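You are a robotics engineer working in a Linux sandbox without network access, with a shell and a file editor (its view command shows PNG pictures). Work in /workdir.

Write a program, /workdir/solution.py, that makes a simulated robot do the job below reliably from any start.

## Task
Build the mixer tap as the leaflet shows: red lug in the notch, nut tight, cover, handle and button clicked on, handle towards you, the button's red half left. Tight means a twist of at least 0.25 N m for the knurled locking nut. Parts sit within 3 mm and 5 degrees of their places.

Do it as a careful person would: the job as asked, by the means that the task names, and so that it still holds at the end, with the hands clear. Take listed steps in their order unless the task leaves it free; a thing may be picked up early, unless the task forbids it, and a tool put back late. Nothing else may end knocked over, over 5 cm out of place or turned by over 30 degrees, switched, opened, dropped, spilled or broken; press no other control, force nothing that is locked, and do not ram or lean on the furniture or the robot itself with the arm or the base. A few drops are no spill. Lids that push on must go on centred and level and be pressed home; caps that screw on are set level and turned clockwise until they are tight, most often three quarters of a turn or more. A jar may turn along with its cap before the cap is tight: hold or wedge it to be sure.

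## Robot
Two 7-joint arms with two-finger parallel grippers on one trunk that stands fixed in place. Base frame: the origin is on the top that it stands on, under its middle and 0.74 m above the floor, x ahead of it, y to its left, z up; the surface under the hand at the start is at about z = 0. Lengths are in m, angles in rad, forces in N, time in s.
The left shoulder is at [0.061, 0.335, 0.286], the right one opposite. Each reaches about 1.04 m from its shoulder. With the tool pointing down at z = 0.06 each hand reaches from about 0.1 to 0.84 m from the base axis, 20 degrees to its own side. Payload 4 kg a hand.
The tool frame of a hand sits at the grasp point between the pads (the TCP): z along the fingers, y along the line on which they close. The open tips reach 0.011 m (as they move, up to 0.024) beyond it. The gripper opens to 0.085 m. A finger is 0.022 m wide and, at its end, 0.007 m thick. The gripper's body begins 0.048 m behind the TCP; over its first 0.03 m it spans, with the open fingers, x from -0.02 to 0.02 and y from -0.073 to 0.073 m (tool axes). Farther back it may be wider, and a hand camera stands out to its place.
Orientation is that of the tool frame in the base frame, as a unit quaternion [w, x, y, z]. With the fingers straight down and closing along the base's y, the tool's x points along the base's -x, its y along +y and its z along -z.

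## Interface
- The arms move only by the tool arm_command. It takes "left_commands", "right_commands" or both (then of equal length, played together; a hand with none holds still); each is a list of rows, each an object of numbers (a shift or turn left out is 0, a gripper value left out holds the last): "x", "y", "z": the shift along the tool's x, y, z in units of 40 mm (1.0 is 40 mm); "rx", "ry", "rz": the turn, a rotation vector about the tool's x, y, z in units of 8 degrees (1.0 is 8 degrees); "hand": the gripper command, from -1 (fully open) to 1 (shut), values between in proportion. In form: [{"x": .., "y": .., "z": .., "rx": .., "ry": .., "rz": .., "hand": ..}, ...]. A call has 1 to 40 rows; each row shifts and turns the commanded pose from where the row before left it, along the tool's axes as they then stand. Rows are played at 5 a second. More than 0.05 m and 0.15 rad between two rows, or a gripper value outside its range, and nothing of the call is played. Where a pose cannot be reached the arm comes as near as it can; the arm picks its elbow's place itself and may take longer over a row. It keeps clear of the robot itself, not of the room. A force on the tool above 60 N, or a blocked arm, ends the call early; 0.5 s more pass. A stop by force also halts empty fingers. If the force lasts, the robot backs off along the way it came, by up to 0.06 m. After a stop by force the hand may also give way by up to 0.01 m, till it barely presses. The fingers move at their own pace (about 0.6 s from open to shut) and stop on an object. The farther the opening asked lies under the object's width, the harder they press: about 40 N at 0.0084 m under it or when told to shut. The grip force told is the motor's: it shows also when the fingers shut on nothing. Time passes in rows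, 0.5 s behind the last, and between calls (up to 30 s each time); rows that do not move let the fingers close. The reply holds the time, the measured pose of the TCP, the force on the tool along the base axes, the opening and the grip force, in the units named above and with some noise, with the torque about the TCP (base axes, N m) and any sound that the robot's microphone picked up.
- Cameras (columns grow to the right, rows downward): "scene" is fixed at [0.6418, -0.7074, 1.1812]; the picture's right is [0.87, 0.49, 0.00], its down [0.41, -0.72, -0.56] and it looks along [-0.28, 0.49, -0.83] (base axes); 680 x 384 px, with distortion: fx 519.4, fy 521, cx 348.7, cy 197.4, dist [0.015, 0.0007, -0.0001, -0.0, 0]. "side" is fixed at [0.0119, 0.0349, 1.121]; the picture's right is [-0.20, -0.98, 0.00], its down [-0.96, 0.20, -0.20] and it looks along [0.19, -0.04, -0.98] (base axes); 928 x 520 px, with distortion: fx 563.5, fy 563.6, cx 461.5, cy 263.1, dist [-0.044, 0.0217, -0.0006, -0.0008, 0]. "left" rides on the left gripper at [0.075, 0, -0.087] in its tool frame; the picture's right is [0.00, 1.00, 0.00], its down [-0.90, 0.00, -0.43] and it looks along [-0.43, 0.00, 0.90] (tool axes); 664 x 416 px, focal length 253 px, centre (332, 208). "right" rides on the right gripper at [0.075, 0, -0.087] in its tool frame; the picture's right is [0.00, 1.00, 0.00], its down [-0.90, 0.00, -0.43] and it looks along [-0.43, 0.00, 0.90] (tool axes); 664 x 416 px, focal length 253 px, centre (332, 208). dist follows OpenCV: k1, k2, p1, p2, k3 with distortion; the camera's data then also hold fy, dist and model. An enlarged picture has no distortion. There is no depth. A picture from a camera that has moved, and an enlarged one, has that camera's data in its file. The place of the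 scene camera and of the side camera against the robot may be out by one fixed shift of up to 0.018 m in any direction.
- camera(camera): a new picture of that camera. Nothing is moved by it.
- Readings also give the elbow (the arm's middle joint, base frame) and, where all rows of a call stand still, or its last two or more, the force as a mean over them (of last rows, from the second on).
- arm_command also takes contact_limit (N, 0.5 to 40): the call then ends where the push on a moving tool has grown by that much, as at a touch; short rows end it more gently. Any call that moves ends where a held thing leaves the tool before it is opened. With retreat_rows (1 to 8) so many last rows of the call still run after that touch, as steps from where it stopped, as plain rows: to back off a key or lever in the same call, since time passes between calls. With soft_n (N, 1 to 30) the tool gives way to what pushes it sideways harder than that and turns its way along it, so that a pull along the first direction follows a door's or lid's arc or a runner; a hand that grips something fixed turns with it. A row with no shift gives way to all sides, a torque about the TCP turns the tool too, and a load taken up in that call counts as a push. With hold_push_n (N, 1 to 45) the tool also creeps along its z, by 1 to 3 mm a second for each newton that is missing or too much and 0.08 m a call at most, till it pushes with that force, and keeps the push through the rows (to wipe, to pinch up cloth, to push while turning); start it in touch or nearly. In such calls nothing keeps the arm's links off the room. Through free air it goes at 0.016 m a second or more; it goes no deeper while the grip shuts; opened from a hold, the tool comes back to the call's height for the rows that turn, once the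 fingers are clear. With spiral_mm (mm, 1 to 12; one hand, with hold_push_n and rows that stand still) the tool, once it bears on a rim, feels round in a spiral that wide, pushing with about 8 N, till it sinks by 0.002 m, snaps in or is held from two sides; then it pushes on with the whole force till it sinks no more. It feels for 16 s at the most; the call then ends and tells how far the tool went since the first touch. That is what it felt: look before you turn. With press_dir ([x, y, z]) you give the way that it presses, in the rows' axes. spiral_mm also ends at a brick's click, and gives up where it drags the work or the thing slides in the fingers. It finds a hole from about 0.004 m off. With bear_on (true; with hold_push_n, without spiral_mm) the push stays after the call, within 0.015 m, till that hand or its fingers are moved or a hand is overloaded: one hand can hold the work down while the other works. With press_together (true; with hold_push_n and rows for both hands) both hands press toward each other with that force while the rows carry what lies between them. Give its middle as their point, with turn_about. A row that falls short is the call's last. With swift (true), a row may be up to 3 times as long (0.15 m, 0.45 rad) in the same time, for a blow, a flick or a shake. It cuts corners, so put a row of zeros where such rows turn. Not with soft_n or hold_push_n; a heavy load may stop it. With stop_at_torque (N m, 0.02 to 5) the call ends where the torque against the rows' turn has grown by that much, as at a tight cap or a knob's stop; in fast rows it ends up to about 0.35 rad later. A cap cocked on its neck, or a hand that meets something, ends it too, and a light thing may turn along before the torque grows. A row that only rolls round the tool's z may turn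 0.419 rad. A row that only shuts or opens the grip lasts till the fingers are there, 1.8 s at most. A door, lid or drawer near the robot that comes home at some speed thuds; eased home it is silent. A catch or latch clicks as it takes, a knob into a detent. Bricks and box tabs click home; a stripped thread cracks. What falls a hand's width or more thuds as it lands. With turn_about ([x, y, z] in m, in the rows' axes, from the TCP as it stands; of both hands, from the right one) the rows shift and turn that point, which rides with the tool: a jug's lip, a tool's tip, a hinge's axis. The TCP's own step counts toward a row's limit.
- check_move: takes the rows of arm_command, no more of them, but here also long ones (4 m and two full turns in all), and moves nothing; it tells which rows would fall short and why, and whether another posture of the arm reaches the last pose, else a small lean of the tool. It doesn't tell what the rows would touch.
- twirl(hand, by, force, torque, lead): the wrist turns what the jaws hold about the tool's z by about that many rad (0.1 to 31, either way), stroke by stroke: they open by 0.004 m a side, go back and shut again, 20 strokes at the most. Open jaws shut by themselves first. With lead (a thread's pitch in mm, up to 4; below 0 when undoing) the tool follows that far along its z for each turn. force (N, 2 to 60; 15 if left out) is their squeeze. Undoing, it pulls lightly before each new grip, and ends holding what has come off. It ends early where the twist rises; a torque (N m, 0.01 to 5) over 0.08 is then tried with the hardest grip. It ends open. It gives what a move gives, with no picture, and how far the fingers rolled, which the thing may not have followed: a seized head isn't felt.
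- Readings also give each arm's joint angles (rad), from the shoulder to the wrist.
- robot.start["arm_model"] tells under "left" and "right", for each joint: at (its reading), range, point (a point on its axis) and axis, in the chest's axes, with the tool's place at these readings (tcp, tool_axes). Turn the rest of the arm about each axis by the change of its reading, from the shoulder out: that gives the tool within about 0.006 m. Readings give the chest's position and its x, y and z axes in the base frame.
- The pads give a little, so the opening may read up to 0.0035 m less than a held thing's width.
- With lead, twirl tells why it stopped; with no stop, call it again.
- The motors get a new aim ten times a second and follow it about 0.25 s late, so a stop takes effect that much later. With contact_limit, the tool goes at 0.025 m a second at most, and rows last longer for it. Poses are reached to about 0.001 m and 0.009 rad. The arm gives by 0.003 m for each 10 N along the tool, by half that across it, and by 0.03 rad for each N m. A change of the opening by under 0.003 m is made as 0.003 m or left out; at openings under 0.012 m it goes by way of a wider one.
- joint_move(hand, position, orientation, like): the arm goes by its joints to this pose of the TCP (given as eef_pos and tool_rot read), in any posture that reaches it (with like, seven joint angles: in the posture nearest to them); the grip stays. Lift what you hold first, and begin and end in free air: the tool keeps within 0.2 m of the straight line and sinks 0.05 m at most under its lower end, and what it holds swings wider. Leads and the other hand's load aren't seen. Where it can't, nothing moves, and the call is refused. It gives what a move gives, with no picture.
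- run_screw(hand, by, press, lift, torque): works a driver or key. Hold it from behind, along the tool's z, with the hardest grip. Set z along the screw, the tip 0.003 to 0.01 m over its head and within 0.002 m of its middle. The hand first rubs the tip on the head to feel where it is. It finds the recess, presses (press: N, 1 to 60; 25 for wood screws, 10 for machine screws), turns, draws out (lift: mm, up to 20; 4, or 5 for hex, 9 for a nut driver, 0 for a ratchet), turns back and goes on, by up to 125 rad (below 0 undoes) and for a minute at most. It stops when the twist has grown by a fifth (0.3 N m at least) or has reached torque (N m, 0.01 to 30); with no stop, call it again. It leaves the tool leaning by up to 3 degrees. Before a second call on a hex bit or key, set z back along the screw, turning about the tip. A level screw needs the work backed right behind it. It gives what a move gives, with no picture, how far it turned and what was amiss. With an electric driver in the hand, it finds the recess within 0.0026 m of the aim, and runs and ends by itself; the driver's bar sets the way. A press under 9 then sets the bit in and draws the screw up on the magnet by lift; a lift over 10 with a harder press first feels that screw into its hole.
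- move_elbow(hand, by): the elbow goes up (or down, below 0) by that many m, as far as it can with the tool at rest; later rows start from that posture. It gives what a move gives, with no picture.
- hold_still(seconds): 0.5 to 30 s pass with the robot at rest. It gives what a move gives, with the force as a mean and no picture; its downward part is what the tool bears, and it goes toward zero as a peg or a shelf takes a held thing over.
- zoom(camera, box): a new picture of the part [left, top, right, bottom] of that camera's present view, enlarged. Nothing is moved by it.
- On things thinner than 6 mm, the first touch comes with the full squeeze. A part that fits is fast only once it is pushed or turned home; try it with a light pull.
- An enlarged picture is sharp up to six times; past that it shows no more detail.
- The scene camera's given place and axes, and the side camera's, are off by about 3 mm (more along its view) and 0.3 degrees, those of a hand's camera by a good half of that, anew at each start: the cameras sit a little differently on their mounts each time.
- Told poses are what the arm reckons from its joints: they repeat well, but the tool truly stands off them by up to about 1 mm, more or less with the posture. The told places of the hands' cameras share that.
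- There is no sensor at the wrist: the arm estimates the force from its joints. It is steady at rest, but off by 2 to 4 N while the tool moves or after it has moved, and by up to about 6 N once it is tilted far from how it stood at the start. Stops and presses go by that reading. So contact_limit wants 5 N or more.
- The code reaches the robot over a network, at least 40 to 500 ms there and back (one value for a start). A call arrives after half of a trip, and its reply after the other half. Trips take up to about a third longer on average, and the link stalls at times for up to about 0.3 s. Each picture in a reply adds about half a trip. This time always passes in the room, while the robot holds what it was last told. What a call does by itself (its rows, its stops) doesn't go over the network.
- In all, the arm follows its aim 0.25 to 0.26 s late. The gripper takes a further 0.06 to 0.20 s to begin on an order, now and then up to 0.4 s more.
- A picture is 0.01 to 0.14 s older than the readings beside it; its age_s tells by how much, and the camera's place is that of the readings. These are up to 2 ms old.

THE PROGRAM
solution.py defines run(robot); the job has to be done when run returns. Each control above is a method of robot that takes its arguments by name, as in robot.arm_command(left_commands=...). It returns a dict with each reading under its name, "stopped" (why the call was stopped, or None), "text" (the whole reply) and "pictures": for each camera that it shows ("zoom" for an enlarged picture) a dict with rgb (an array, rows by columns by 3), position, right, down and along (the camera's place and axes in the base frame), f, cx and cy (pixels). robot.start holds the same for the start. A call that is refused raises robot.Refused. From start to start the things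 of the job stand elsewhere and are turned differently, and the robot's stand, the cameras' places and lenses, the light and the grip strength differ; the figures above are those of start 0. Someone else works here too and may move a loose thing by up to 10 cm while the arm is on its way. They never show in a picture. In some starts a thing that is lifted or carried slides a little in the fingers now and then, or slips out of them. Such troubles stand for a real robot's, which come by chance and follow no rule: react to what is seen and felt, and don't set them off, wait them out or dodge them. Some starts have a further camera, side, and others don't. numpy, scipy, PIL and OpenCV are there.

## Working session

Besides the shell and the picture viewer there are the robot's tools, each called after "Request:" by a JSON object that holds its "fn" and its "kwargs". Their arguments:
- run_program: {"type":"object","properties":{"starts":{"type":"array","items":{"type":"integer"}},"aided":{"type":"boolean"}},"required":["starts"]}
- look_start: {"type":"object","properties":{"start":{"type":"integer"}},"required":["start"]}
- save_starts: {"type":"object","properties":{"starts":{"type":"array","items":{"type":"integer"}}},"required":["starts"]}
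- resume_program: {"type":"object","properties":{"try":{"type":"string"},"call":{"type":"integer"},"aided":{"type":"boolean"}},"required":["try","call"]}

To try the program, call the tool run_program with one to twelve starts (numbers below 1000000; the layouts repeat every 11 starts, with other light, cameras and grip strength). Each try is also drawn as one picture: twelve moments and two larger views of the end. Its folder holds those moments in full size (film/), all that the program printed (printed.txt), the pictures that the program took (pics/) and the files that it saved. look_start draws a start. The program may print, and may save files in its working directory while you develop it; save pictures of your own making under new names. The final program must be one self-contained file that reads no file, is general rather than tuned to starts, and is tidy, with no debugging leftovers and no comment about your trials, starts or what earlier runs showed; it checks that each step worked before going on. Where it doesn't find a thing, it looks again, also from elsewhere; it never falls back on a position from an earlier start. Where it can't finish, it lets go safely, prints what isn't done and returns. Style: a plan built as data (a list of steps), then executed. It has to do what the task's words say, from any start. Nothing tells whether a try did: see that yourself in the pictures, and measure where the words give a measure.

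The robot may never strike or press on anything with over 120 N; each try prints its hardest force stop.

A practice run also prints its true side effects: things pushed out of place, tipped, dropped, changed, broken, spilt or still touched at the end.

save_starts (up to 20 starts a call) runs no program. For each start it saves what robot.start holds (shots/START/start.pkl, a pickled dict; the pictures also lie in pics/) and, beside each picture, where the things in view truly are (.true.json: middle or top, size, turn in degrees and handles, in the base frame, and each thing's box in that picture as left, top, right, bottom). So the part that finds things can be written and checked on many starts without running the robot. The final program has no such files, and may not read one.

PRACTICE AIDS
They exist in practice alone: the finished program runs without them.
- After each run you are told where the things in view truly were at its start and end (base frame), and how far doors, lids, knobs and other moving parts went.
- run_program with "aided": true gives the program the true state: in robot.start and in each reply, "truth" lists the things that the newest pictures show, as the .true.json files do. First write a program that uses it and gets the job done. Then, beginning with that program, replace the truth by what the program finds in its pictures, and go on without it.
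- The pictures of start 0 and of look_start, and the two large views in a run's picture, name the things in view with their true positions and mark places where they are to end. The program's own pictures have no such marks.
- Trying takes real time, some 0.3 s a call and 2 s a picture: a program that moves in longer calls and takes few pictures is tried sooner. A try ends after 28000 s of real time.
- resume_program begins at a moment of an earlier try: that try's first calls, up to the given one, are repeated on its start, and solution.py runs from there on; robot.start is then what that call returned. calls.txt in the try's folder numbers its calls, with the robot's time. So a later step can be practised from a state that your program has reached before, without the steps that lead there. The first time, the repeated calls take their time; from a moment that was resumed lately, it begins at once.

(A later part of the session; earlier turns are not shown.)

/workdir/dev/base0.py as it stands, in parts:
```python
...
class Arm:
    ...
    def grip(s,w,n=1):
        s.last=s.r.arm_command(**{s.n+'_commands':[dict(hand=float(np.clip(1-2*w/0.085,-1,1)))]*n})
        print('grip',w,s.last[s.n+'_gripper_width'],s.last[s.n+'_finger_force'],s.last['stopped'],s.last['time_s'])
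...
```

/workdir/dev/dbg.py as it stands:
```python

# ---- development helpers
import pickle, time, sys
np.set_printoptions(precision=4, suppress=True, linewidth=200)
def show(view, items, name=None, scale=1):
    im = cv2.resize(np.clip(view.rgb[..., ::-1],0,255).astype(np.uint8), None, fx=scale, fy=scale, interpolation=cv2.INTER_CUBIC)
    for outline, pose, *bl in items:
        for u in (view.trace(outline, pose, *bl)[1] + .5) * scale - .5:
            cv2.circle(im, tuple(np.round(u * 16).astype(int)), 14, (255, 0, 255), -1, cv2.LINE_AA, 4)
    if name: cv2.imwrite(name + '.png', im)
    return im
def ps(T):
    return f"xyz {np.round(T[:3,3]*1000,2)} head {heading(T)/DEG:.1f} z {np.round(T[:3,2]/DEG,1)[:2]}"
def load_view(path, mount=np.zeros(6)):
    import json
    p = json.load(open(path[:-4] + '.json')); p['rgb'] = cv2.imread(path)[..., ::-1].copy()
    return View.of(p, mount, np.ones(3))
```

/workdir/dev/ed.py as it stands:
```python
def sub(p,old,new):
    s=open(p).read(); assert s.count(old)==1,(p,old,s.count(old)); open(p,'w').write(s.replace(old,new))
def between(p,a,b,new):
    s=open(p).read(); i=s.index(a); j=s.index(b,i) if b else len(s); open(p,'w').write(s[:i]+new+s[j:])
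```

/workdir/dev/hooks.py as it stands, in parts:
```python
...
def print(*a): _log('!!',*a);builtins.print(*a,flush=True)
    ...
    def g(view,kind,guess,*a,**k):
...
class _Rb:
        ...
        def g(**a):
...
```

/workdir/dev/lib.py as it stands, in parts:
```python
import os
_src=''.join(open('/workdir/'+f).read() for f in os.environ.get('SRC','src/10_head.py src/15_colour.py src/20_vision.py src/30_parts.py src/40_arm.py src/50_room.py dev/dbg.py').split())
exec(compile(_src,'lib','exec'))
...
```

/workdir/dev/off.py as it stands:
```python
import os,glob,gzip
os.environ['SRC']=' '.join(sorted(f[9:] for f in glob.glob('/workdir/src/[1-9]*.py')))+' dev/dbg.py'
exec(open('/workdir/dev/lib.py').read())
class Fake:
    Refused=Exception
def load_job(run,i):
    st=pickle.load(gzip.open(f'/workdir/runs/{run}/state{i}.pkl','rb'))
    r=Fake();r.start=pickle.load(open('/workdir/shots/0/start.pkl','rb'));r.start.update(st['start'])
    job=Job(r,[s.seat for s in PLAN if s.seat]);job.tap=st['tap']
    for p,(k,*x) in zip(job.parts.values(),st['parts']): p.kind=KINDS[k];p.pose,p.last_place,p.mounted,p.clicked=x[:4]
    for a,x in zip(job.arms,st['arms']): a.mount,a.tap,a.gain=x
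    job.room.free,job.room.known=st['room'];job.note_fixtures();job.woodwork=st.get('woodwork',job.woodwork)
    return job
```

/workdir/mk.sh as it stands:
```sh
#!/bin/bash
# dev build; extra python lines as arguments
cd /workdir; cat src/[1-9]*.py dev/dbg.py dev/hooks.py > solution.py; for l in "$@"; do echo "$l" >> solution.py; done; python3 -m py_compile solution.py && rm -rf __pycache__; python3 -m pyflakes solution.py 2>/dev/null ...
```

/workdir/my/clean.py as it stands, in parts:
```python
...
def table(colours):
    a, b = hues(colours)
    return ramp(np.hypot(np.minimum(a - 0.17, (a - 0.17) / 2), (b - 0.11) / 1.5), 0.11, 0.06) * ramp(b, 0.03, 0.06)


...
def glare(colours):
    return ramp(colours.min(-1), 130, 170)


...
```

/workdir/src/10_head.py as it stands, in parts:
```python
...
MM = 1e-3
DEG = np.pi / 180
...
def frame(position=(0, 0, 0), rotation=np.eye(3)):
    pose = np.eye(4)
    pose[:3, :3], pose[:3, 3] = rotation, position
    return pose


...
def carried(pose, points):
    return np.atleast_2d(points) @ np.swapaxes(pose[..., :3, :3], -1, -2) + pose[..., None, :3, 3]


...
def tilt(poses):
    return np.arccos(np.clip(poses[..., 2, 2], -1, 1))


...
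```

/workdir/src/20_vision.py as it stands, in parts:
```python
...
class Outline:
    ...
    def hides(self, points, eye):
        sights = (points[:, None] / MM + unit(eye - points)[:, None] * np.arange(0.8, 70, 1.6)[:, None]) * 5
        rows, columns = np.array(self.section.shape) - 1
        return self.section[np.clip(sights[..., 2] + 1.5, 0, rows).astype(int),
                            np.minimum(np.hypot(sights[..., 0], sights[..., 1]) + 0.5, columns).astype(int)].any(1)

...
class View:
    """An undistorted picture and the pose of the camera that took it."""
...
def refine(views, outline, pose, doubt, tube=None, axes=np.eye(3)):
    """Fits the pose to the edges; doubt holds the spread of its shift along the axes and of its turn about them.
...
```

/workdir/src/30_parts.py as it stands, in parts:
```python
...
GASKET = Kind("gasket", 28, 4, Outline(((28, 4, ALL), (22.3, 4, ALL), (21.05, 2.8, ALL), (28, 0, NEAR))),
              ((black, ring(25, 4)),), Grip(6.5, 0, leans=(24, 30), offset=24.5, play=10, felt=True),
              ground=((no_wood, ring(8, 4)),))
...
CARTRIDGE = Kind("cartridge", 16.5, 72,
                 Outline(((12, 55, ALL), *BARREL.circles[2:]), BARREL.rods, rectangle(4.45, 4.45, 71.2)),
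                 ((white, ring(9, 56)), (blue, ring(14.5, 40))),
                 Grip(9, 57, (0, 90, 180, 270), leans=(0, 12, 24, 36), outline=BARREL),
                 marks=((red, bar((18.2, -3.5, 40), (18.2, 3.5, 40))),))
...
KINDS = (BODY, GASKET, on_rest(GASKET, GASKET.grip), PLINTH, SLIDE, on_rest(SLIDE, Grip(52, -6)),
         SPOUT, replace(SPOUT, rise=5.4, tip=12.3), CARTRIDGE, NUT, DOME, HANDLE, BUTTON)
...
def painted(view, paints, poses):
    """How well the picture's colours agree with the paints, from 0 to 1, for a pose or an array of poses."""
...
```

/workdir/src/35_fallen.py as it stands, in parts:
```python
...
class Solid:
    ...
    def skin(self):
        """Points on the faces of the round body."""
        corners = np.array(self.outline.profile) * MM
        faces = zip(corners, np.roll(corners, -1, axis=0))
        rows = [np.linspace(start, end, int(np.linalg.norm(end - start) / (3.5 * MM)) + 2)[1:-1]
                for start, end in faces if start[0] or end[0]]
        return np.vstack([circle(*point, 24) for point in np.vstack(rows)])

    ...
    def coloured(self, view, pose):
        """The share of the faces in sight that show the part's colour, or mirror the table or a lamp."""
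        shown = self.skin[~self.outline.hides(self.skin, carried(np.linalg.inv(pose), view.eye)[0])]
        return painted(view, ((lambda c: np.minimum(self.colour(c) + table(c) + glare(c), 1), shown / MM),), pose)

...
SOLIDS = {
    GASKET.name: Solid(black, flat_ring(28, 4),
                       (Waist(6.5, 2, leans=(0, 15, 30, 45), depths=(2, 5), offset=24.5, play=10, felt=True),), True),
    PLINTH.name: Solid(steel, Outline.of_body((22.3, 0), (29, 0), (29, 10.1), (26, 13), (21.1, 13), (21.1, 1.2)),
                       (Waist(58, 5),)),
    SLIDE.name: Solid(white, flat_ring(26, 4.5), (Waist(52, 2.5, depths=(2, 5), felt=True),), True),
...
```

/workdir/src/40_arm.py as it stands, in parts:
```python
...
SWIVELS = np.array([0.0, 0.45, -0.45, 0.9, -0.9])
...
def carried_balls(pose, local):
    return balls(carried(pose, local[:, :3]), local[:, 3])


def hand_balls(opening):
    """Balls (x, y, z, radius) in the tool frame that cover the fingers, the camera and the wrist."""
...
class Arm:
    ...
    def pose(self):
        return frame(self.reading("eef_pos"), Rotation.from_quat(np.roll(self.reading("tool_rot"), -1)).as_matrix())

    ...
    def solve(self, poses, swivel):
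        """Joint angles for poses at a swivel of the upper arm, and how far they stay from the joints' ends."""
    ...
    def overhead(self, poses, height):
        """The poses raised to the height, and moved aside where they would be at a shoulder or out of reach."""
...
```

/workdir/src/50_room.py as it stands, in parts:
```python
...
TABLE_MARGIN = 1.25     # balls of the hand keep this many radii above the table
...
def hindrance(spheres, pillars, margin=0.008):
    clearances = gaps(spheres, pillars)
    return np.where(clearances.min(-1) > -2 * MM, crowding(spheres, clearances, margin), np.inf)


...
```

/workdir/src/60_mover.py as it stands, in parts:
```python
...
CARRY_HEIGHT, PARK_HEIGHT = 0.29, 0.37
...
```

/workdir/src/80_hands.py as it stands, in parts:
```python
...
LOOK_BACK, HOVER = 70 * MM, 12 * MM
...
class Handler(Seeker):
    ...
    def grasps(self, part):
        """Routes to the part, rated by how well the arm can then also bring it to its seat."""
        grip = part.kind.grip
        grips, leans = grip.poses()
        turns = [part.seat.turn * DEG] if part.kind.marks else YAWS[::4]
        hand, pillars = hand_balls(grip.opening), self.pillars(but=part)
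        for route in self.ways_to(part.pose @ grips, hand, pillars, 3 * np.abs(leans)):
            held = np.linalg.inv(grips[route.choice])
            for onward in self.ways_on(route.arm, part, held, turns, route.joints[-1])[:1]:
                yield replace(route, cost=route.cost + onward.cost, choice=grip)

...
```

```bash
cd /workdir; cat > dev/h6.py <<'E'
exec(open('/workdir/dev/off.py').read())
job=load_job('063_start76',3)
P=list(job.parts.values());g=P[0];c=[p for p in P if p.kind is CARTRIDGE][0]
g.kind=GASKET;g.pose=frame((0.047,0.407,0))
print(job.arms[0].range, job.arms[0].lengths, job.arms[0].shoulder)
waist=SOLIDS['gasket'].waists[0]
grips,off=waist.poses();hand=hand_balls(waist.opening)
tools=g.pose@grips
spheres = carried_balls(tools, np.vstack([hand, hand_balls(waist.width * MM)]))
clear = (spheres[..., 2] - TABLE_MARGIN * spheres[..., 3]).min(-1) > -1.2*MM
print(len(tools),clear.sum(), np.unique(np.round(tilt(-tools[clear])/DEG),return_counts=True))
for nm,tools in (('waist',tools[clear]),('grip',g.pose@GASKET.grip.poses()[0])):
  for arm in job.arms:
    look=tools@frame((0,0,-LOOK_BACK))
    poses = np.stack([arm.overhead(look, CARRY_HEIGHT), look, tools, arm.overhead(tools, CARRY_HEIGHT)], axis=1)
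    joints, slack = (np.stack(values) for values in zip(*(arm.solve(poses, swivel) for swivel in SWIVELS)))
    f1=(slack>0.04).any(0)
    print(nm,arm.name,'reach per pose',f1.sum(0),'all',(slack.min(-1)>0.04).any(0).sum(),'cont',((slack.min(-1)>0.04)&(np.abs(np.diff(joints, axis=2)).max((2, 3))<2)).any(0).sum())
    ok=((slack.min(-1)>0.04)&(np.abs(np.diff(joints, axis=2)).max((2, 3))<2)).any(0)
    h=hindrance(carried_balls(poses[ok],hand),job.frame_parts)
    print('   hand free',np.isfinite(h).sum(0),np.isfinite(h).all(1).sum())
E
python3 dev/h6.py
```

```text
[[-3.0543  3.0543]
 [-2.1991  2.1991]
 [-3.0543  3.0543]
 [ 0.0349  2.5307]
 [-3.0543  3.0543]
 [-2.042   2.042 ]
 [-3.0543  3.0543]] [0.4208 0.3144 0.3095] [0.06   0.3297 0.2857]
1008 120 (array([ 0., 15.]), array([72, 48]))
waist left reach per pose [120   0   0 119] all 0 cont 0
   hand free [0 0 0 0] 0
waist right reach per pose [18 36 49 18] all 18 cont 18
   hand free [0 0 0 0] 0
grip left reach per pose [93 16  0 91] all 0 cont 0
   hand free [0 0 0 0] 0
grip right reach per pose [42 40 42 42] all 38 cont 38
   hand free [4 1 0 6] 0
```

```bash
cd /workdir; python3 - <<'E'
exec(open('dev/ed.py').read())
sub('src/30_parts.py','leans=(24, 30), offset=24.5','leans=(24, 30, 45), offset=24.5')
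sub('src/80_hands.py','hand, pillars, 3 * np.abs(leans)):','hand, pillars, 3 * np.abs(leans) + 4 * (np.abs(leans) > 0.7)):')
E
python3 dev/h4.py; python3 dev/h5.py "[0]"; grep -n "Grip(6.5" src/*.py
```

```text
as is grasps 2 [('l', np.float64(14.1), -60, 45), ('l', np.float64(16.0), -45, 45)]
as is rescues 0 []
no cartridge grasps 17 [('l', np.float64(7.7), 105, 45), ('l', np.float64(8.0), -105, 45), ('l', np.float64(8.0), 90, 45), ('l', np.float64(8.0), -120, 45)]
no cartridge rescues 0 []
look routes 85
['gasket']
shoulder [-135, -90, -45, 0, 45, 90, 135]
75 GL GL GL GL GL GL GL
90 GL GL GL GL GL GL GL
110 GL GL GL GL GL GL GL
135 GL GL GL GL GL GL GL
mast [-90, -45, 0, 45, 90]
80 GL GL GL GL GL
100 GL GL GL GL GL
125 GL GL GL GL GL
src/30_parts.py:100:              ((black, ring(25, 4)),), Grip(6.5, 0, leans=(24, 30, 45), offset=24.5, play=10, felt=True),
```

```bash
cd /workdir; grep -E "tumbled|examine|supported|!!|===|odd spots" runs/063_start76/log.txt | cut -c1-150 | head -90; cat dev/g3.py
```

```text
=== 0 tap body found (call 0, t 0, real 1)
=== 1 tap body measured (call 51, t 69, real 116)
=== 2 all parts found (call 79, t 115, real 136)
=== 3 gasket on the body (call 79, t 115, real 136)
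!! gasket on the body: the part slipped out of the fingers
  odd spots [[60.0, 402.0], [369.0, 75.0]]
    f014_tumbled_gasket q 0.13 spot [369.  75.   0.] xyz [361. 104.  70.] tilt 74 20s
  examine 0.00 askew
  odd spots [[54.0, 406.0], [346.0, 833.0]]
    f015_tumbled_gasket q 0.35 spot [346. 833.   0.] xyz [346. 845.  66.] tilt 95 47s
  examine 0.00 askew
  odd spots [[57.0, 403.0], [-49.0, 540.0]]
    f016_tumbled_gasket q 0.27 spot [-49. 540.   0.] xyz [-44. 520.  30.] tilt 63 26s
  examine 0.00 askew
  odd spots [[310.0, 194.0], [299.0, 274.0]]
    f017_tumbled_gasket q 0.27 spot [310. 194.   0.] xyz [308. 224.  39.] tilt 94 19s
  examine 0.00 askew
    f018_tumbled_gasket q 0.40 spot [299. 274.   0.] xyz [269. 284.  45.] tilt 73 19s
  examine 0.00 askew
  odd spots [[47.0, 407.0], [253.0, 548.0]]
    f019_tumbled_gasket q 0.23 spot [253. 548.   0.] xyz [274. 578.  28.] tilt 94 20s
  examine 0.00 askew
  odd spots [[300.0, 438.0]]
    f020_tumbled_gasket q 0.26 spot [300. 438.   0.] xyz [335. 410.  35.] tilt 68 35s
  examine 0.00 askew
  odd spots [[65.0, 411.0], [199.0, 222.0]]
    f021_tumbled_gasket q 0.37 spot [199. 222.   0.] xyz [199. 210.  43.] tilt 94 16s
  examine 0.00 askew
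  odd spots [[199.0, 219.0], [259.0, 511.0]]
    f022_tumbled_gasket q 0.40 spot [199. 219.   0.] xyz [187. 173.  35.] tilt 73 16s
  supported True
  examine 0.40 askew
    f029_tumbled_gasket q 0.29 spot [259. 511.   0.] xyz [295. 542.  29.] tilt 83 19s
  examine 0.00 askew
  odd spots [[550.0, -165.0], [450.0, 279.0]]
    f030_tumbled_gasket q 0.38 spot [ 550. -165.    0.] xyz [ 566. -173.   28.] tilt 87 21s
  examine 0.00 askew
    f031_tumbled_gasket q 0.29 spot [450. 279.   0.] xyz [409. 292.  17.] tilt 37 23s
  examine 0.00 askew
  odd spots [[199.0, 210.0], [311.0, 187.0]]
    f032_tumbled_gasket q 0.34 spot [311. 187.   0.] xyz [314. 213.  28.] tilt 91 17s
  examine 0.00 askew
  odd spots [[-44.0, 337.0], [280.0, 128.0]]
    f033_tumbled_gasket q 0.29 spot [-44. 337.   0.] xyz [-63. 292.  29.] tilt 90 17s
  examine 0.00 askew
    f034_tumbled_gasket q 0.26 spot [280. 128.   0.] xyz [297. 146.  48.] tilt 56 18s
  examine 0.00 askew
  odd spots [[206.0, 209.0], [200.0, 392.0]]
    f035_tumbled_gasket q 0.11 spot [200. 392.   0.] xyz [159. 360.  44.] tilt 80 17s
  examine 0.00 askew
  odd spots [[311.0, 415.0], [199.0, 248.0]]
    f036_tumbled_gasket q 0.50 spot [311. 415.   0.] xyz [342. 417.  15.] tilt 2 18s
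  supported True
  examine 0.50 askew
!! gasket on the body: no hand gets at the gasket
  odd spots [[310.0, 243.0], [73.0, 409.0]]
    f043_tumbled_gasket q 0.26 spot [310. 243.   0.] xyz [307. 254.  51.] tilt 88 27s
  examine 0.00 askew
  odd spots [[73.0, 418.0], [282.0, 828.0]]
    f044_tumbled_gasket q 0.33 spot [282. 828.   0.] xyz [254. 847.  28.] tilt 97 28s
  examine 0.00 askew
  odd spots [[389.0, 833.0], [312.0, 231.0]]
    f045_tumbled_gasket q 0.27 spot [389. 833.   0.] xyz [386. 841.  26.] tilt 68 23s
  examine 0.00 askew
    f046_tumbled_gasket q 0.29 spot [312. 231.   0.] xyz [313. 231.  28.] tilt 98 26s
  examine 0.00 askew
  odd spots [[57.0, 403.0], [335.0, 836.0]]
    f047_tumbled_gasket q 0.28 spot [335. 836.   0.] xyz [344. 874.  41.] tilt 90 26s
  examine 0.00 askew
  odd spots [[300.0, 439.0], [197.0, 221.0]]
    f048_tumbled_gasket q 0.27 spot [300. 439.   0.] xyz [341. 413.  40.] tilt 68 25s
  examine 0.00 askew
    f049_tumbled_gasket q 0.27 spot [197. 221.   0.] xyz [201. 219.  52.] tilt 88 18s
  examine 0.00 askew
  odd spots [[62.0, 412.0], [200.0, 217.0]]
    f050_tumbled_gasket q 0.34 spot [200. 217.   0.] xyz [199. 181.  74.] tilt 69 17s
  examine 0.00 askew
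  odd spots [[48.0, 405.0], [251.0, 551.0]]
    f051_tumbled_gasket q 0.27 spot [251. 551.   0.] xyz [286. 559.  35.] tilt 78 17s
  examine 0.00 askew
  odd spots [[199.0, 216.0]]
  odd spots [[210.0, 183.0], [210.0, 254.0]]
    f052_tumbled_gasket q 0.39 spot [210. 183.   0.] xyz [198. 160.  58.] tilt 71 18s
  examine 0.00 askew
    f053_tumbled_gasket q 0.30 spot [210. 254.   0.] xyz [233. 281.  46.] tilt 79 18s
  examine 0.00 askew
  odd spots [[-32.0, -237.0], [197.0, 198.0]]
    f054_tumbled_gasket q 0.52 spot [ -32. -237.    0.] xyz [ -33. -215.   70.] tilt 71 18s
  supported False
  examine 0.00 askew
exec(open('/workdir/dev/off.py').read())
for f in sys.argv[1:]:
    d=pickle.load(open(f,'rb'))
    k=KINDS[d['args'][0]];vs=[View(r.astype(np.float32),*x) for r,*x in d['views']];t0=time.time()
    P,q=tumbled(vs,k,*d['args'][1:])
    print(f[5:-4],round(d['q'],2),'->',round(q,2),np.round(P[:3,3]*1000),round(tilt(P)/DEG),f"{time.time()-t0:.1f}s")
```

```bash
cd /workdir; cat src/15_colour.py | sed -n 1,72p; ls runs/*/f*_tumbled_*.pkl | sed 's/.*tumbled_//' | sort | uniq -c; du -sh runs; df -h /workdir | tail -1
```

```text
# ---------------------------------------------------------------- colours

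TABLE_COLOUR = np.array([84.0, 100.0, 89.5])


def hues(colours):
    """By how much green outweighs red, and blue (log ratios)."""
    logs = np.log(colours + 4)
    return logs[..., 1] - logs[..., 0], logs[..., 1] - logs[..., 2]


def ramp(values, zero, one):
    return np.clip((values - zero) / (one - zero), 0, 1)


def colour_gain(rgb, otherwise):
    """The gain that gives the green table its standard colour, if enough of it is in the picture."""
    smooth = cv2.GaussianBlur(rgb.astype(np.float32), (0, 0), 1.5)
    a, b = hues(smooth)
    green = (a > 0) & (b > 0) & (a + b > 0.23) & (a + b < 0.6) & (smooth[..., 1] > 45)
    return TABLE_COLOUR / np.median(smooth[green], axis=0) if green.mean() > 0.1 else otherwise


def table(colours):
    a, b = hues(colours)
    return ramp(np.hypot(np.minimum(a - 0.17, (a - 0.17) / 2), (b - 0.11) / 1.5), 0.11, 0.06) * ramp(b, 0.03, 0.06)


def steel(colours):
    a, b = hues(colours)
    return ramp(np.hypot(a, b / 1.5), 0.25, 0.15) * (1 - table(colours)) * (colours[..., 1] > 0)


def white(colours):
    return steel(colours) * ramp(colours[..., 1], 90, 140)


def black(colours):
    return steel(colours) * ramp(colours[..., 1], 110, 80)


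def glare(colours):
    return ramp(colours.min(-1), 130, 170)


def brass(colours):
    a, b = hues(colours)
    return np.maximum(ramp(b, 0.06, 0.2) * ramp(a, 0.12, 0.04), 0.7 * glare(colours))


def yellow(colours):
    return brass(colours) * ramp(hues(colours)[1], 0.5, 0.75)


def wood(colours):
    a, b = hues(colours)
    return ramp(b, 0.04, 0.14) * ramp(a, -0.03, -0.15)


def no_wood(colours):
    return 1 - wood(colours)


def red(colours):
    a, b = hues(colours)
    return ramp(-a - np.maximum(b, 0), 0.1, 0.5)


def blue(colours):
    return ramp(-hues(colours)[1], 0.05, 0.3)


     71 button.pkl
     38 cartridge.pkl
     25 dome.pkl
    162 gasket.pkl
     51 handle.pkl
     21 nut.pkl
     62 plinth.pkl
     31 slide.pkl
     26 spout.pkl
19G	runs
/dev/vda        252G   21G   62G  25% /
```

```bash
cd /workdir; cat > dev/h7.py <<'E'
exec(open('/workdir/dev/off.py').read())
import glob
rows=[]
for f in sorted(glob.glob('/workdir/runs/0[5-9]*/f*_tumbled_%s.pkl'%sys.argv[1])):
    d=pickle.load(open(f,'rb'))
    if d['fit'] is None or d['q']<0.38: continue
    k=KINDS[d['args'][0]];vs=[View(r.astype(np.float32),*x) for r,*x in d['views']];s=SOLIDS[k.name];P=d['fit']
    own=[];allc=[]
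    for v in vs:
        shown = s.skin[~s.outline.hides(s.skin, carried(np.linalg.inv(P), v.eye)[0])]
        own.append(painted(v,((lambda c:np.minimum(s.colour(c),1),shown/MM),),P));allc.append(s.coloured(v,P))
    qs=[refine([v],s.outline,P,(1e-5,)*6,d['args'][3])[1] for v in vs]
    rows.append((d['q'],f[14:-4],np.round(own,2),np.round(np.mean(allc),2),np.round(qs,2),np.round(P[:3,3]*1000),round(tilt(P)/DEG)))
for r in sorted(rows,key=lambda r:r[0]): print(f"{r[0]:.2f}",*r[1:])
E
python3 dev/h7.py gasket; python3 dev/h7.py slide
```

```text
0.38 063_start76/f030_tumbled_gasket [0.08 0.03 0.05] 0.48 [0.76 0.31 0.14] [ 566. -173.   28.] 87
0.39 063_start76/f128_tumbled_gasket [0.15 0.33 0.24] 0.7 [0.11 0.14 0.09] [252. 290.  26.] 66
0.39 063_start76/f136_tumbled_gasket [0.   0.24 0.4 ] 0.61 [0.07 0.63 0.61] [ -26. -135.   44.] 53
0.39 063_start76/f052_tumbled_gasket [0.   0.   0.11] 0.59 [0.35 0.77 0.16] [198. 160.  58.] 71
0.39 063_start76/f129_tumbled_gasket [0.   0.09 0.17] 0.66 [0.55 0.22 0.44] [188. 173.  29.] 80
0.40 063_start76/f185_tumbled_gasket [0.   0.93 0.98] 0.92 [0.1  0.06 0.07] [ -45. -111.   22.] 53
0.40 063_start76/f080_tumbled_gasket [0.09 0.   0.02] 0.52 [0.52 0.62 0.15] [ 569. -174.   30.] 94
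0.40 063_start76/f018_tumbled_gasket [0.39 0.46 0.27] 0.56 [0.14 0.55 0.62] [269. 284.  45.] 73
0.40 063_start76/f095_tumbled_gasket [0.   0.71 0.64] 0.77 [0.12 0.1  0.07] [ -45. -157.   22.] 53
0.40 063_start76/f022_tumbled_gasket [0.29 0.01 0.23] 0.59 [0.08 0.86 0.36] [187. 173.  35.] 73
0.40 063_start76/f086_tumbled_gasket [0.08 0.79 0.57] 0.54 [0.18 0.52 0.61] [210. 245.  43.] 66
0.40 063_start76/f137_tumbled_gasket [0.02 0.14 0.26] 0.66 [0.33 0.21 0.74] [208. 126.  43.] 100
0.41 063_start76/f108_tumbled_gasket [0.48 0.23 0.28] 0.49 [0.64 0.18 0.57] [192. 179.  48.] 90
0.41 063_start76/f060_tumbled_gasket [0.05 0.5  0.51] 0.56 [0.18 0.58 0.54] [243. 282.  43.] 79
0.41 063_start76/f145_tumbled_gasket [0.02 0.02 0.01] 0.51 [0.41 0.78 0.14] [ 568. -176.   28.] 97
0.42 063_start76/f154_tumbled_gasket [0.14 0.   0.22] 0.68 [0.26 0.79 0.23] [193. 168.  28.] 90
0.44 063_start76/f097_tumbled_gasket [0.21 0.04 0.02] 0.69 [0.16 0.54 0.74] [190. 179.  52.] 71
0.48 063_start76/f115_tumbled_gasket [0.69 0.83 0.43] 0.65 [0.02 0.07 0.35] [ -46. -212.   24.] 60
0.49 063_start76/f171_tumbled_gasket [0.21 0.22 0.63] 0.63 [0.25 0.62 0.61] [ -37. -191.   35.] 58
0.50 063_start76/f036_tumbled_gasket [0.05 0.04 0.  ] 0.63 [0.53 0.51 0.43] [342. 417.  15.] 2
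0.52 063_start76/f054_tumbled_gasket [0.07 0.18 0.2 ] 0.62 [0.63 0.33 0.6 ] [ -33. -215.   70.] 71
0.55 063_start76/f127_tumbled_gasket [0.56 0.09 0.16] 0.79 [0.1  0.88 0.83] [ -73. -260.   37.] 77
0.67 061_start27/f031_tumbled_gasket [0.78 0.69 0.61] 1.0 [0.34 0.77 0.66] [384.  77.   1.] 2
0.69 056_start7/f014_tumbled_gasket [0.92 0.87 0.89] 0.97 [0.58 0.72 0.58] [263. 168.   4.] 8
0.69 053_start1/f048_tumbled_gasket [0.92 0.77 0.93] 1.0 [0.71 0.67 0.7 ] [226.  62.   1.] 4
0.70 055_start9/f021_tumbled_gasket [1.   1.   0.99] 1.0 [0.74 0.71 0.64] [312. -94.  24.] 63
0.71 061_start19/f018_tumbled_gasket [0.97 0.93 0.86] 0.96 [0.55 0.77 0.83] [238. 119.  17.] 7
0.72 056_start14/f014_tumbled_gasket [0.99 0.89 0.97] 0.97 [0.73 0.74 0.72] [193. 102.  16.] 6
0.73 055_start14/f021_tumbled_gasket [0.93 0.91 0.97] 0.95 [0.79 0.65 0.78] [199. 106.  14.] 31
0.73 061_start19/f027_tumbled_gasket [0.91 0.89 0.88] 0.96 [0.72 0.76 0.71] [237. 117.  17.] 7
0.75 061_start27/f024_tumbled_gasket [0.98 0.96 0.98] 1.0 [0.8  0.71 0.73] [265.  79.  25.] 55
0.75 055_start12/f014_tumbled_gasket [0.94 0.92 0.81] 0.91 [0.59 0.79 0.86] [174. 322.  14.] 1
0.76 061_start27/f017_tumbled_gasket [0.93 0.8  0.97] 0.9 [0.76 0.81 0.73] [254.  65.  57.] 90
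0.77 058_start74/f027_tumbled_gasket [0.9  0.96 0.79] 0.91 [0.8  0.79 0.68] [256. -97. 109.] 42
0.77 055_start14/f035_tumbled_gasket [0.92 0.89 0.93] 0.95 [0.77 0.8  0.76] [200. 105.  14.] 30
0.78 055_start8/f014_tumbled_gasket [0.95 0.83 0.86] 0.91 [0.76 0.78 0.8 ] [216. 226.  14.] 0
0.78 054_start6/f014_tumbled_gasket [0.94 0.91 0.89] 0.97 [0.75 0.77 0.82] [181. 139.  10.] 22
0.78 055_start14/f028_tumbled_gasket [0.89 0.86 0.93] 0.95 [0.79 0.76 0.79] [200. 105.  14.] 30
0.78 060_start14/f014_tumbled_gasket [0.84 0.91 0.99] 0.93 [0.7  0.71 0.79] [198. 106.  14.] 31
0.78 055_start14/f042_tumbled_gasket [0.94 0.88 0.93] 0.96 [0.81 0.75 0.81] [200. 104.  13.] 29
0.78 055_start14/f014_tumbled_gasket [0.92 0.93 0.96] 0.95 [0.78 0.79 0.78] [198. 106.  14.] 31
0.78 055_start14/f049_tumbled_gasket [0.96 0.89 0.93] 0.96 [0.81 0.76 0.8 ] [200. 104.  13.] 29
0.79 055_start14/f063_tumbled_gasket [0.94 0.89 0.92] 0.96 [0.81 0.77 0.8 ] [201. 103.  13.] 29
0.79 054_start5/f014_tumbled_gasket [0.98 0.96 0.92] 0.97 [0.83 0.82 0.74] [225. 327.  13.] 0
0.80 054_start6/f021_tumbled_gasket [0.87 0.95 0.87] 0.96 [0.78 0.78 0.82] [181. 139.  10.] 22
0.80 055_start14/f056_tumbled_gasket [0.95 0.89 0.93] 0.96 [0.81 0.78 0.8 ] [201. 103.  13.] 29
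0.80 061_start19/f034_tumbled_gasket [0.98 0.92 0.85] 0.99 [0.61 0.64 0.79] [ 85. 147.   0.] 0
0.80 060_start10/f014_tumbled_gasket [0.93 0.8  0.84] 0.92 [0.79 0.78 0.83] [248. 566.  14.] 1
0.80 060_start7/f021_tumbled_gasket [0.87 0.83 0.85] 1.0 [0.63 0.72 0.81] [253. 270.   0.] 0
0.81 061_start31/f014_tumbled_gasket [0.93 0.95 0.83] 0.95 [0.8  0.84 0.77] [179. 265.  13.] 0
0.81 055_start7/f014_tumbled_gasket [0.88 0.81 0.82] 0.99 [0.78 0.82 0.82] [261.  55.  -0.] 0
0.82 056_start10/f014_tumbled_gasket [0.94 0.81 0.83] 0.93 [0.86 0.82 0.8 ] [247. 567.  14.] 0
0.83 055_start9/f028_tumbled_gasket [0.71 0.95 0.79] 1.0 [0.73 0.87 0.88] [311.  57.  -0.] 1
0.84 055_start10/f014_tumbled_gasket [0.9  0.86 0.76] 0.91 [0.89 0.82 0.8 ] [247. 566.  14.] 0
0.84 060_start7/f014_tumbled_gasket [0.89 0.95 0.95] 1.0 [0.86 0.86 0.8 ] [375.  28.   7.] 15
0.84 059_start59/f014_tumbled_gasket [0.97 0.93 0.94] 0.96 [0.85 0.81 0.86] [211. 271.  14.] 0
0.84 057_start59/f014_tumbled_gasket [0.97 0.87 0.86] 0.92 [0.81 0.86 0.86] [210. 271.  14.] 0
0.85 054_start6/f028_tumbled_gasket [0.79 0.88 0.69] 1.0 [0.85 0.87 0.83] [335. 138.  -1.] 0
0.85 060_start14/f021_tumbled_gasket [0.98 0.81 0.79] 1.0 [0.78 0.79 0.87] [319.  76.   0.] 0
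0.85 058_start74/f034_tumbled_gasket [0.79 0.86 0.76] 1.0 [0.85 0.83 0.83] [345. 204.   0.] 0
0.87 055_start14/f070_tumbled_gasket [0.87 0.81 0.79] 1.0 [0.9  0.86 0.84] [321.  67.  -0.] 0
0.88 061_start23/f011_tumbled_gasket [0.96 0.9  0.76] 1.0 [0.76 0.82 0.94] [235. 357.   0.] 0
0.92 055_start13/f014_tumbled_gasket [0.8  0.96 0.93] 1.0 [0.92 0.93 0.9 ] [338. 205.  -1.] 0
0.52 060_start7/f068_tumbled_slide [0.73 0.44 0.7 ] 0.62 [0.06 0.06 0.05] [370.  -1.  24.] 67
0.62 056_start2/f063_tumbled_slide [0.91 0.97 0.97] 0.95 [0.58 0.69 0.59] [226. 170.  14.] 1
0.62 060_start2/f030_tumbled_slide [0.93 0.99 0.93] 0.95 [0.64 0.68 0.51] [243. 106.   3.] 8
0.63 054_start2/f030_tumbled_slide [0.83 0.87 0.97] 0.9 [0.59 0.7  0.61] [246.  74.  30.] 0
0.65 056_start14/f042_tumbled_slide [0.93 0.98 0.85] 0.92 [0.51 0.63 0.67] [315. 102.   0.] 1
0.66 054_start2/f037_tumbled_slide [0.99 0.94 0.91] 0.95 [0.64 0.69 0.68] [126. 103.   0.] 1
0.70 060_start14/f048_tumbled_slide [0.91 0.93 0.98] 0.94 [0.71 0.69 0.69] [318.  94.   0.] 0
0.70 054_start1/f044_tumbled_slide [0.99 0.96 0.98] 0.98 [0.72 0.68 0.71] [ 71. 136.   0.] 1
0.70 055_start14/f090_tumbled_slide [0.87 0.83 0.84] 0.85 [0.73 0.68 0.7 ] [137.  27.   0.] 0
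0.71 056_start2/f036_tumbled_slide [1.   0.93 0.85] 0.93 [0.64 0.76 0.71] [250. 102.   2.] 4
0.71 054_start6/f047_tumbled_slide [0.79 0.67 0.64] 0.7 [0.83 0.64 0.69] [53. 50. -0.] 1
0.72 061_start23/f034_tumbled_slide [0.88 0.91 0.96] 0.92 [0.69 0.74 0.73] [171. 180.  15.] 0
0.73 056_start7/f057_tumbled_slide [0.8  0.72 0.67] 0.73 [0.77 0.72 0.7 ] [251. 176.   2.] 3
0.73 055_start10/f094_tumbled_slide [0.78 0.82 0.78] 0.81 [0.78 0.83 0.58] [352. 417.   9.] 22
0.73 060_start14/f041_tumbled_slide [0.96 0.94 0.98] 0.96 [0.66 0.8  0.71] [200.  32.   9.] 20
0.73 054_start1/f037_tumbled_slide [0.93 0.97 1.  ] 0.97 [0.72 0.77 0.7 ] [189. 137.   9.] 20
0.74 060_start7/f082_tumbled_slide [0.81 0.83 0.79] 0.81 [0.72 0.75 0.75] [267. 264.   0.] 1
0.74 055_start10/f045_tumbled_slide [0.8  0.77 0.81] 0.8 [0.79 0.83 0.6 ] [352. 417.  10.] 22
0.74 054_start6/f057_tumbled_slide [0.86 0.94 0.96] 0.92 [0.76 0.76 0.7 ] [60. 76.  0.] 1
0.75 061_start15/f042_tumbled_slide [0.82 0.83 0.84] 0.83 [0.73 0.78 0.75] [304. 111.   0.] 1
0.76 055_start10/f073_tumbled_slide [0.79 0.83 0.86] 0.83 [0.77 0.83 0.67] [352. 417.  10.] 22
0.76 055_start10/f038_tumbled_slide [0.77 0.9  0.88] 0.85 [0.78 0.85 0.67] [352. 417.   9.] 22
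0.77 055_start10/f080_tumbled_slide [0.77 0.81 0.88] 0.83 [0.77 0.84 0.71] [352. 417.  10.] 22
0.78 055_start10/f087_tumbled_slide [0.76 0.78 0.88] 0.81 [0.75 0.84 0.75] [352. 417.  10.] 22
0.78 055_start10/f101_tumbled_slide [0.79 0.79 0.8 ] 0.8 [0.79 0.84 0.69] [352. 417.  10.] 22
0.78 055_start10/f059_tumbled_slide [0.77 0.76 0.82] 0.79 [0.78 0.84 0.71] [352. 417.  10.] 22
0.78 055_start10/f052_tumbled_slide [0.75 0.79 0.89] 0.81 [0.78 0.83 0.73] [352. 417.  10.] 22
0.79 055_start10/f066_tumbled_slide [0.77 0.84 0.86] 0.83 [0.79 0.83 0.73] [352. 417.   9.] 22
0.80 056_start14/f035_tumbled_slide [0.92 0.93 0.82] 0.89 [0.77 0.74 0.81] [197.  42.   9.] 20
0.81 060_start7/f075_tumbled_slide [0.81 0.84 0.94] 0.86 [0.77 0.85 0.8 ] [325. 323.   9.] 21
0.82 061_start15/f035_tumbled_slide [0.82 0.84 0.8 ] 0.82 [0.85 0.81 0.81] [215.  51.   9.] 20
```

```bash
cd /workdir; for k in cartridge button nut; do python3 dev/h7.py $k | cut -c1-130 | sed 's/_tumbled_[a-z]*//' | head -14; echo; done;  for k in plinth dome handle spout; do python3 dev/h7.py $k | cut -c1-130 | sed 's/_tumbled_[a-z]*//' | awk '$1<0.6'; echo; done
```

```text
0.48 061_start19/f078 [0.81 0.8  0.82] 0.85 [0.53 0.51 0.39] [246.  -5.  19.] 94
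0.49 061_start27/f076 [0.55 0.88 0.58] 0.67 [0.31 0.53 0.63] [467. 393.   1.] 0
0.53 061_start19/f073 [0.78 0.76 0.83] 0.81 [0.41 0.61 0.49] [246.  -6.  19.] 94
0.55 054_start5/f048 [0.79 0.7  0.8 ] 0.8 [0.57 0.54 0.54] [441. 348.  16.] 90
0.56 054_start6/f082 [0.95 0.87 0.74] 0.85 [0.7 0.5 0.5] [170.  54.  15.] 87
0.57 061_start19/f084 [0.92 0.8  0.89] 0.88 [0.4  0.4  0.43] [405. 215.  16.] 89
0.58 060_start2/f045 [0.77 0.85 0.8 ] 0.83 [0.26 0.17 0.3 ] [132. -18.  16.] 89
0.59 061_start27/f080 [0.69 0.69 0.74] 0.72 [0.45 0.69 0.65] [467. 393.   1.] 0
0.59 053_start1/f013 [0.77 0.79 0.9 ] 0.83 [0.63 0.53 0.61] [262. 255.  16.] 89
0.60 060_start2/f071 [0.92 0.82 0.88] 0.9 [0.25 0.29 0.25] [371. 402.  16.] 89
0.62 054_start2/f051 [0.77 0.66 0.65] 0.7 [0.51 0.57 0.76] [142. -15.  14.] 70
0.62 058_start71/f049 [0.73 0.86 0.87] 0.84 [0.4  0.55 0.32] [377. 382.  16.] 89
0.63 063_start82/f040 [0.47 0.83 0.7 ] 0.67 [0.65 0.61 0.62] [460. 402.   0.] 0
0.63 060_start2/f067 [0.9  0.73 0.86] 0.89 [0.39 0.19 0.4 ] [382. 412.  16.] 88

0.39 060_start2/f133 [0.35 0.25 0.28] 0.5 [0.45 0.15 0.56] [312. -43.  45.] 102
0.39 061_start31/f095 [0.39 0.45 0.07] 0.56 [0.53 0.52 0.17] [ 308. -137.   24.] 102
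0.40 062_start3/f019 [0.12 0.31 0.  ] 0.8 [0.17 0.52 0.55] [158. -75.  20.] 123
0.40 053_start1/f094 [0.55 0.66 0.14] 0.52 [0.23 0.73 0.22] [  10. -133.   23.] 87
0.40 062_start3/f015 [0.02 0.25 0.09] 0.55 [0.07 0.65 0.52] [ 184. -137.   19.] 107
0.41 062_start3/f028 [0.02 0.38 0.35] 0.54 [0.53 0.33 0.4 ] [ -49. -227.   25.] 72
0.53 053_start1/f087 [0.9  0.73 0.73] 0.92 [0.61 0.3  0.62] [ 258. -120.   40.] 101
0.54 053_start1/f078 [0.92 0.81 0.7 ] 0.94 [0.64 0.29 0.57] [ 258. -120.   40.] 100
0.58 060_start2/f146 [0.89 0.48 0.51] 0.99 [0.72 0.54 0.32] [ 433. -237.   10.] 90
0.59 060_start2/f135 [0.81 0.83 0.81] 0.97 [0.3  0.34 0.47] [ 317. -101.   12.] 179
0.60 061_start31/f097 [0.88 0.36 0.52] 1.0 [0.23 0.26 0.53] [ 287. -264.   10.] 90
0.65 055_start13/f103 [0.69 0.68 0.69] 0.98 [0.87 0.84 0.26] [ 398. -306.    0.] 0
0.67 055_start7/f105 [0.9  0.8  0.79] 1.0 [0.63 0.67 0.71] [101.  16.  11.] 179
0.67 055_start7/f121 [0.9  0.77 0.78] 0.98 [0.63 0.65 0.72] [101.  16.  12.] 179

0.43 055_start13/f064 [0.24 0.59 0.53] 0.62 [0.45 0.38 0.49] [ 14. 151.  -0.] 7
0.61 055_start13/f072 [0.23 0.65 0.64] 0.68 [0.63 0.62 0.57] [ 51. 101.   0.] 0
0.63 059_start66/f045 [0.64 0.75 0.29] 0.57 [0.46 0.33 0.57] [ 85. 226.   0.] 1
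0.64 053_start1/f001 [0.7  0.72 0.73] 0.72 [0.65 0.63 0.63] [250. 124.  15.] 180
0.64 055_start13/f079 [0.22 0.68 0.67] 0.69 [0.66 0.7  0.55] [ 50. 101.   0.] 0
0.65 061_start19/f112 [0.7  0.7  0.82] 0.74 [0.59 0.64 0.54] [408. -70.   0.] 1
0.65 053_start1/f006 [0.71 0.66 0.69] 0.7 [0.65 0.71 0.59] [397. 259.   0.] 0
0.66 060_start10/f046 [0.24 0.21 0.17] 0.65 [0.6  0.62 0.52] [ -2. 250.   0.] 0
0.66 060_start10/f052 [0.59 0.58 0.62] 0.6 [0.64 0.66 0.65] [-23. 248.   0.] 0
0.67 061_start19/f108 [0.69 0.8  0.85] 0.78 [0.6  0.72 0.67] [ 257. -100.  122.] 23
0.67 055_start11/f049 [0.1  0.63 0.64] 0.62 [0.64 0.69 0.68] [216.  91.  -0.] 0
0.67 060_start2/f088 [0.85 0.81 0.82] 0.84 [0.57 0.72 0.7 ] [255.  -1. 121.] 22
0.67 061_start11/f067 [0.67 0.19 0.6 ] 0.69 [0.65 0.74 0.61] [210.  85.   3.] 6
0.68 059_start65/f045 [0.82 0.55 0.69] 0.69 [0.71 0.68 0.64] [200.  75.   0.] 0

0.38 055_start8/f064 [0.92 0.35 0.06] 1.0 [0.12 0.55 0.56] [258. 536.  43.] 87
0.38 055_start8/f065 [0.23 0.4  0.18] 1.0 [0.41 0.17 0.53] [ -29. -246.   43.] 71
0.39 055_start8/f066 [0.92 0.33 0.11] 1.0 [0.15 0.53 0.57] [115. 533.  46.] 85
0.43 055_start8/f054 [1.   0.64 0.97] 1.0 [0.11 0.64 0.64] [-55. 151.  61.] 86
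0.46 055_start8/f045 [0.84 0.97 0.97] 1.0 [0.49 0.24 0.58] [-75.  -8.  68.] 129


0.40 054_start3/f063 [0.7  0.89 0.89] 0.85 [0.39 0.33 0.46] [ 271. -152.   49.] 86
0.54 054_start4/f071 [0.25 0.9  0.57] 0.95 [0.51 0.51 0.59] [ 157. -302.   19.] 91
0.55 055_start11/f067 [0.81 0.81 0.77] 0.99 [0.55 0.5  0.61] [ 171. -265.   -1.] 0
0.55 061_start11/f085 [0.82 0.82 0.76] 0.99 [0.44 0.52 0.55] [ 172. -265.    0.] 0
0.56 053_start1/f065 [0.76 0.73 0.73] 1.0 [0.61 0.59 0.5 ] [  30. -153.   -1.] 5
0.56 053_start1/f060 [0.88 0.75 0.7 ] 1.0 [0.57 0.62 0.48] [  76. -130.   27.] 160
0.56 056_start14/f082 [0.8  0.76 0.8 ] 1.0 [0.44 0.4  0.51] [ 133. -517.    1.] 3
0.57 054_start2/f097 [0.71 0.82 0.73] 1.0 [0.67 0.48 0.52] [ 184. -199.   -1.] 1
0.57 061_start23/f084 [0.81 0.83 0.81] 0.97 [0.35 0.61 0.5 ] [ 143. -305.    0.] 1
0.59 061_start27/f108 [0.83 0.77 0.76] 0.99 [0.56 0.37 0.59] [ 412. -105.    0.] 1
0.59 054_start3/f067 [0.8  0.73 0.73] 0.98 [0.52 0.65 0.62] [ 219. -278.   -1.] 0

0.38 056_start10/f063 [0.74 0.62 0.71] 0.99 [0.35 0.31 0.21] [ 38. 227.  26.] 87
0.48 056_start10/f052 [0.72 0.63 0.72] 0.99 [0.51 0.43 0.45] [ 37. 227.  26.] 89
0.53 055_start9/f059 [0.63 0.65 0.76] 0.99 [0.45 0.59 0.59] [ 209. -254.   26.] 91
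0.58 061_start27/f056 [0.19 0.2  0.15] 0.9 [0.34 0.26 0.37] [ 173. -231.    6.] 13
0.59 060_start10/f066 [0.64 0.65 0.62] 1.0 [0.59 0.5  0.56] [134. 436.  26.] 90
```

```bash
cd /workdir; python3 - <<'E'
exec(open('dev/ed.py').read())
between('src/35_fallen.py','        """The share of the faces in sight','    def landings','''        """The share of the faces in sight that show the part's colour; metal may also mirror the table or a lamp."""
        def fitting(colours):
            mirror = table(colours) + glare(colours) if self.colour in (steel, yellow) else 0
            return np.minimum(self.colour(colours) + mirror, 1)

        shown = self.skin[~self.outline.hides(self.skin, carried(np.linalg.inv(pose), view.eye)[0])]
        return painted(view, ((fitting, shown / MM),), pose)

''')
E
python3 dev/g3.py runs/063_start76/f{036,054,127,171,115,097}_tumbled_gasket.pkl runs/061_start27/f031_tumbled_gasket.pkl runs/061_start31/f09[57]_tumbled_button.pkl runs/060_start2/f146_tumbled_button.pkl runs/061_start27/f076_tumbled_cartridge.pkl runs/054_start6/f047_tumbled_slide.pkl; ./mk.sh
```

```text
063_start76/f036_tumbled_gasket 0.5 -> 0.0 [334. 420.  39.] 59 16.5s
063_start76/f054_tumbled_gasket 0.52 -> 0.09 [ -64. -253.   27.] 74 15.7s
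063_start76/f127_tumbled_gasket 0.55 -> 0.13 [ -83. -272.   24.] 59 17.0s
063_start76/f171_tumbled_gasket 0.49 -> 0.28 [ -46. -195.   25.] 62 17.5s
063_start76/f115_tumbled_gasket 0.48 -> 0.48 [ -46. -212.   24.] 60 17.6s
063_start76/f097_tumbled_gasket 0.44 -> 0.21 [197. 208.  44.] 97 16.4s
061_start27/f031_tumbled_gasket 0.67 -> 0.67 [384.  77.   1.] 2 16.6s
061_start31/f095_tumbled_button 0.39 -> 0.29 [ 312. -126.   23.] 104 25.4s
061_start31/f097_tumbled_button 0.6 -> 0.6 [ 287. -264.   10.] 90 26.9s
060_start2/f146_tumbled_button 0.58 -> 0.58 [ 433. -237.   10.] 90 28.6s
061_start27/f076_tumbled_cartridge 0.49 -> 0.49 [467. 393.   1.] 0 16.6s
054_start6/f047_tumbled_slide 0.71 -> 0.72 [53. 50.  0.] 0 18.8s
```

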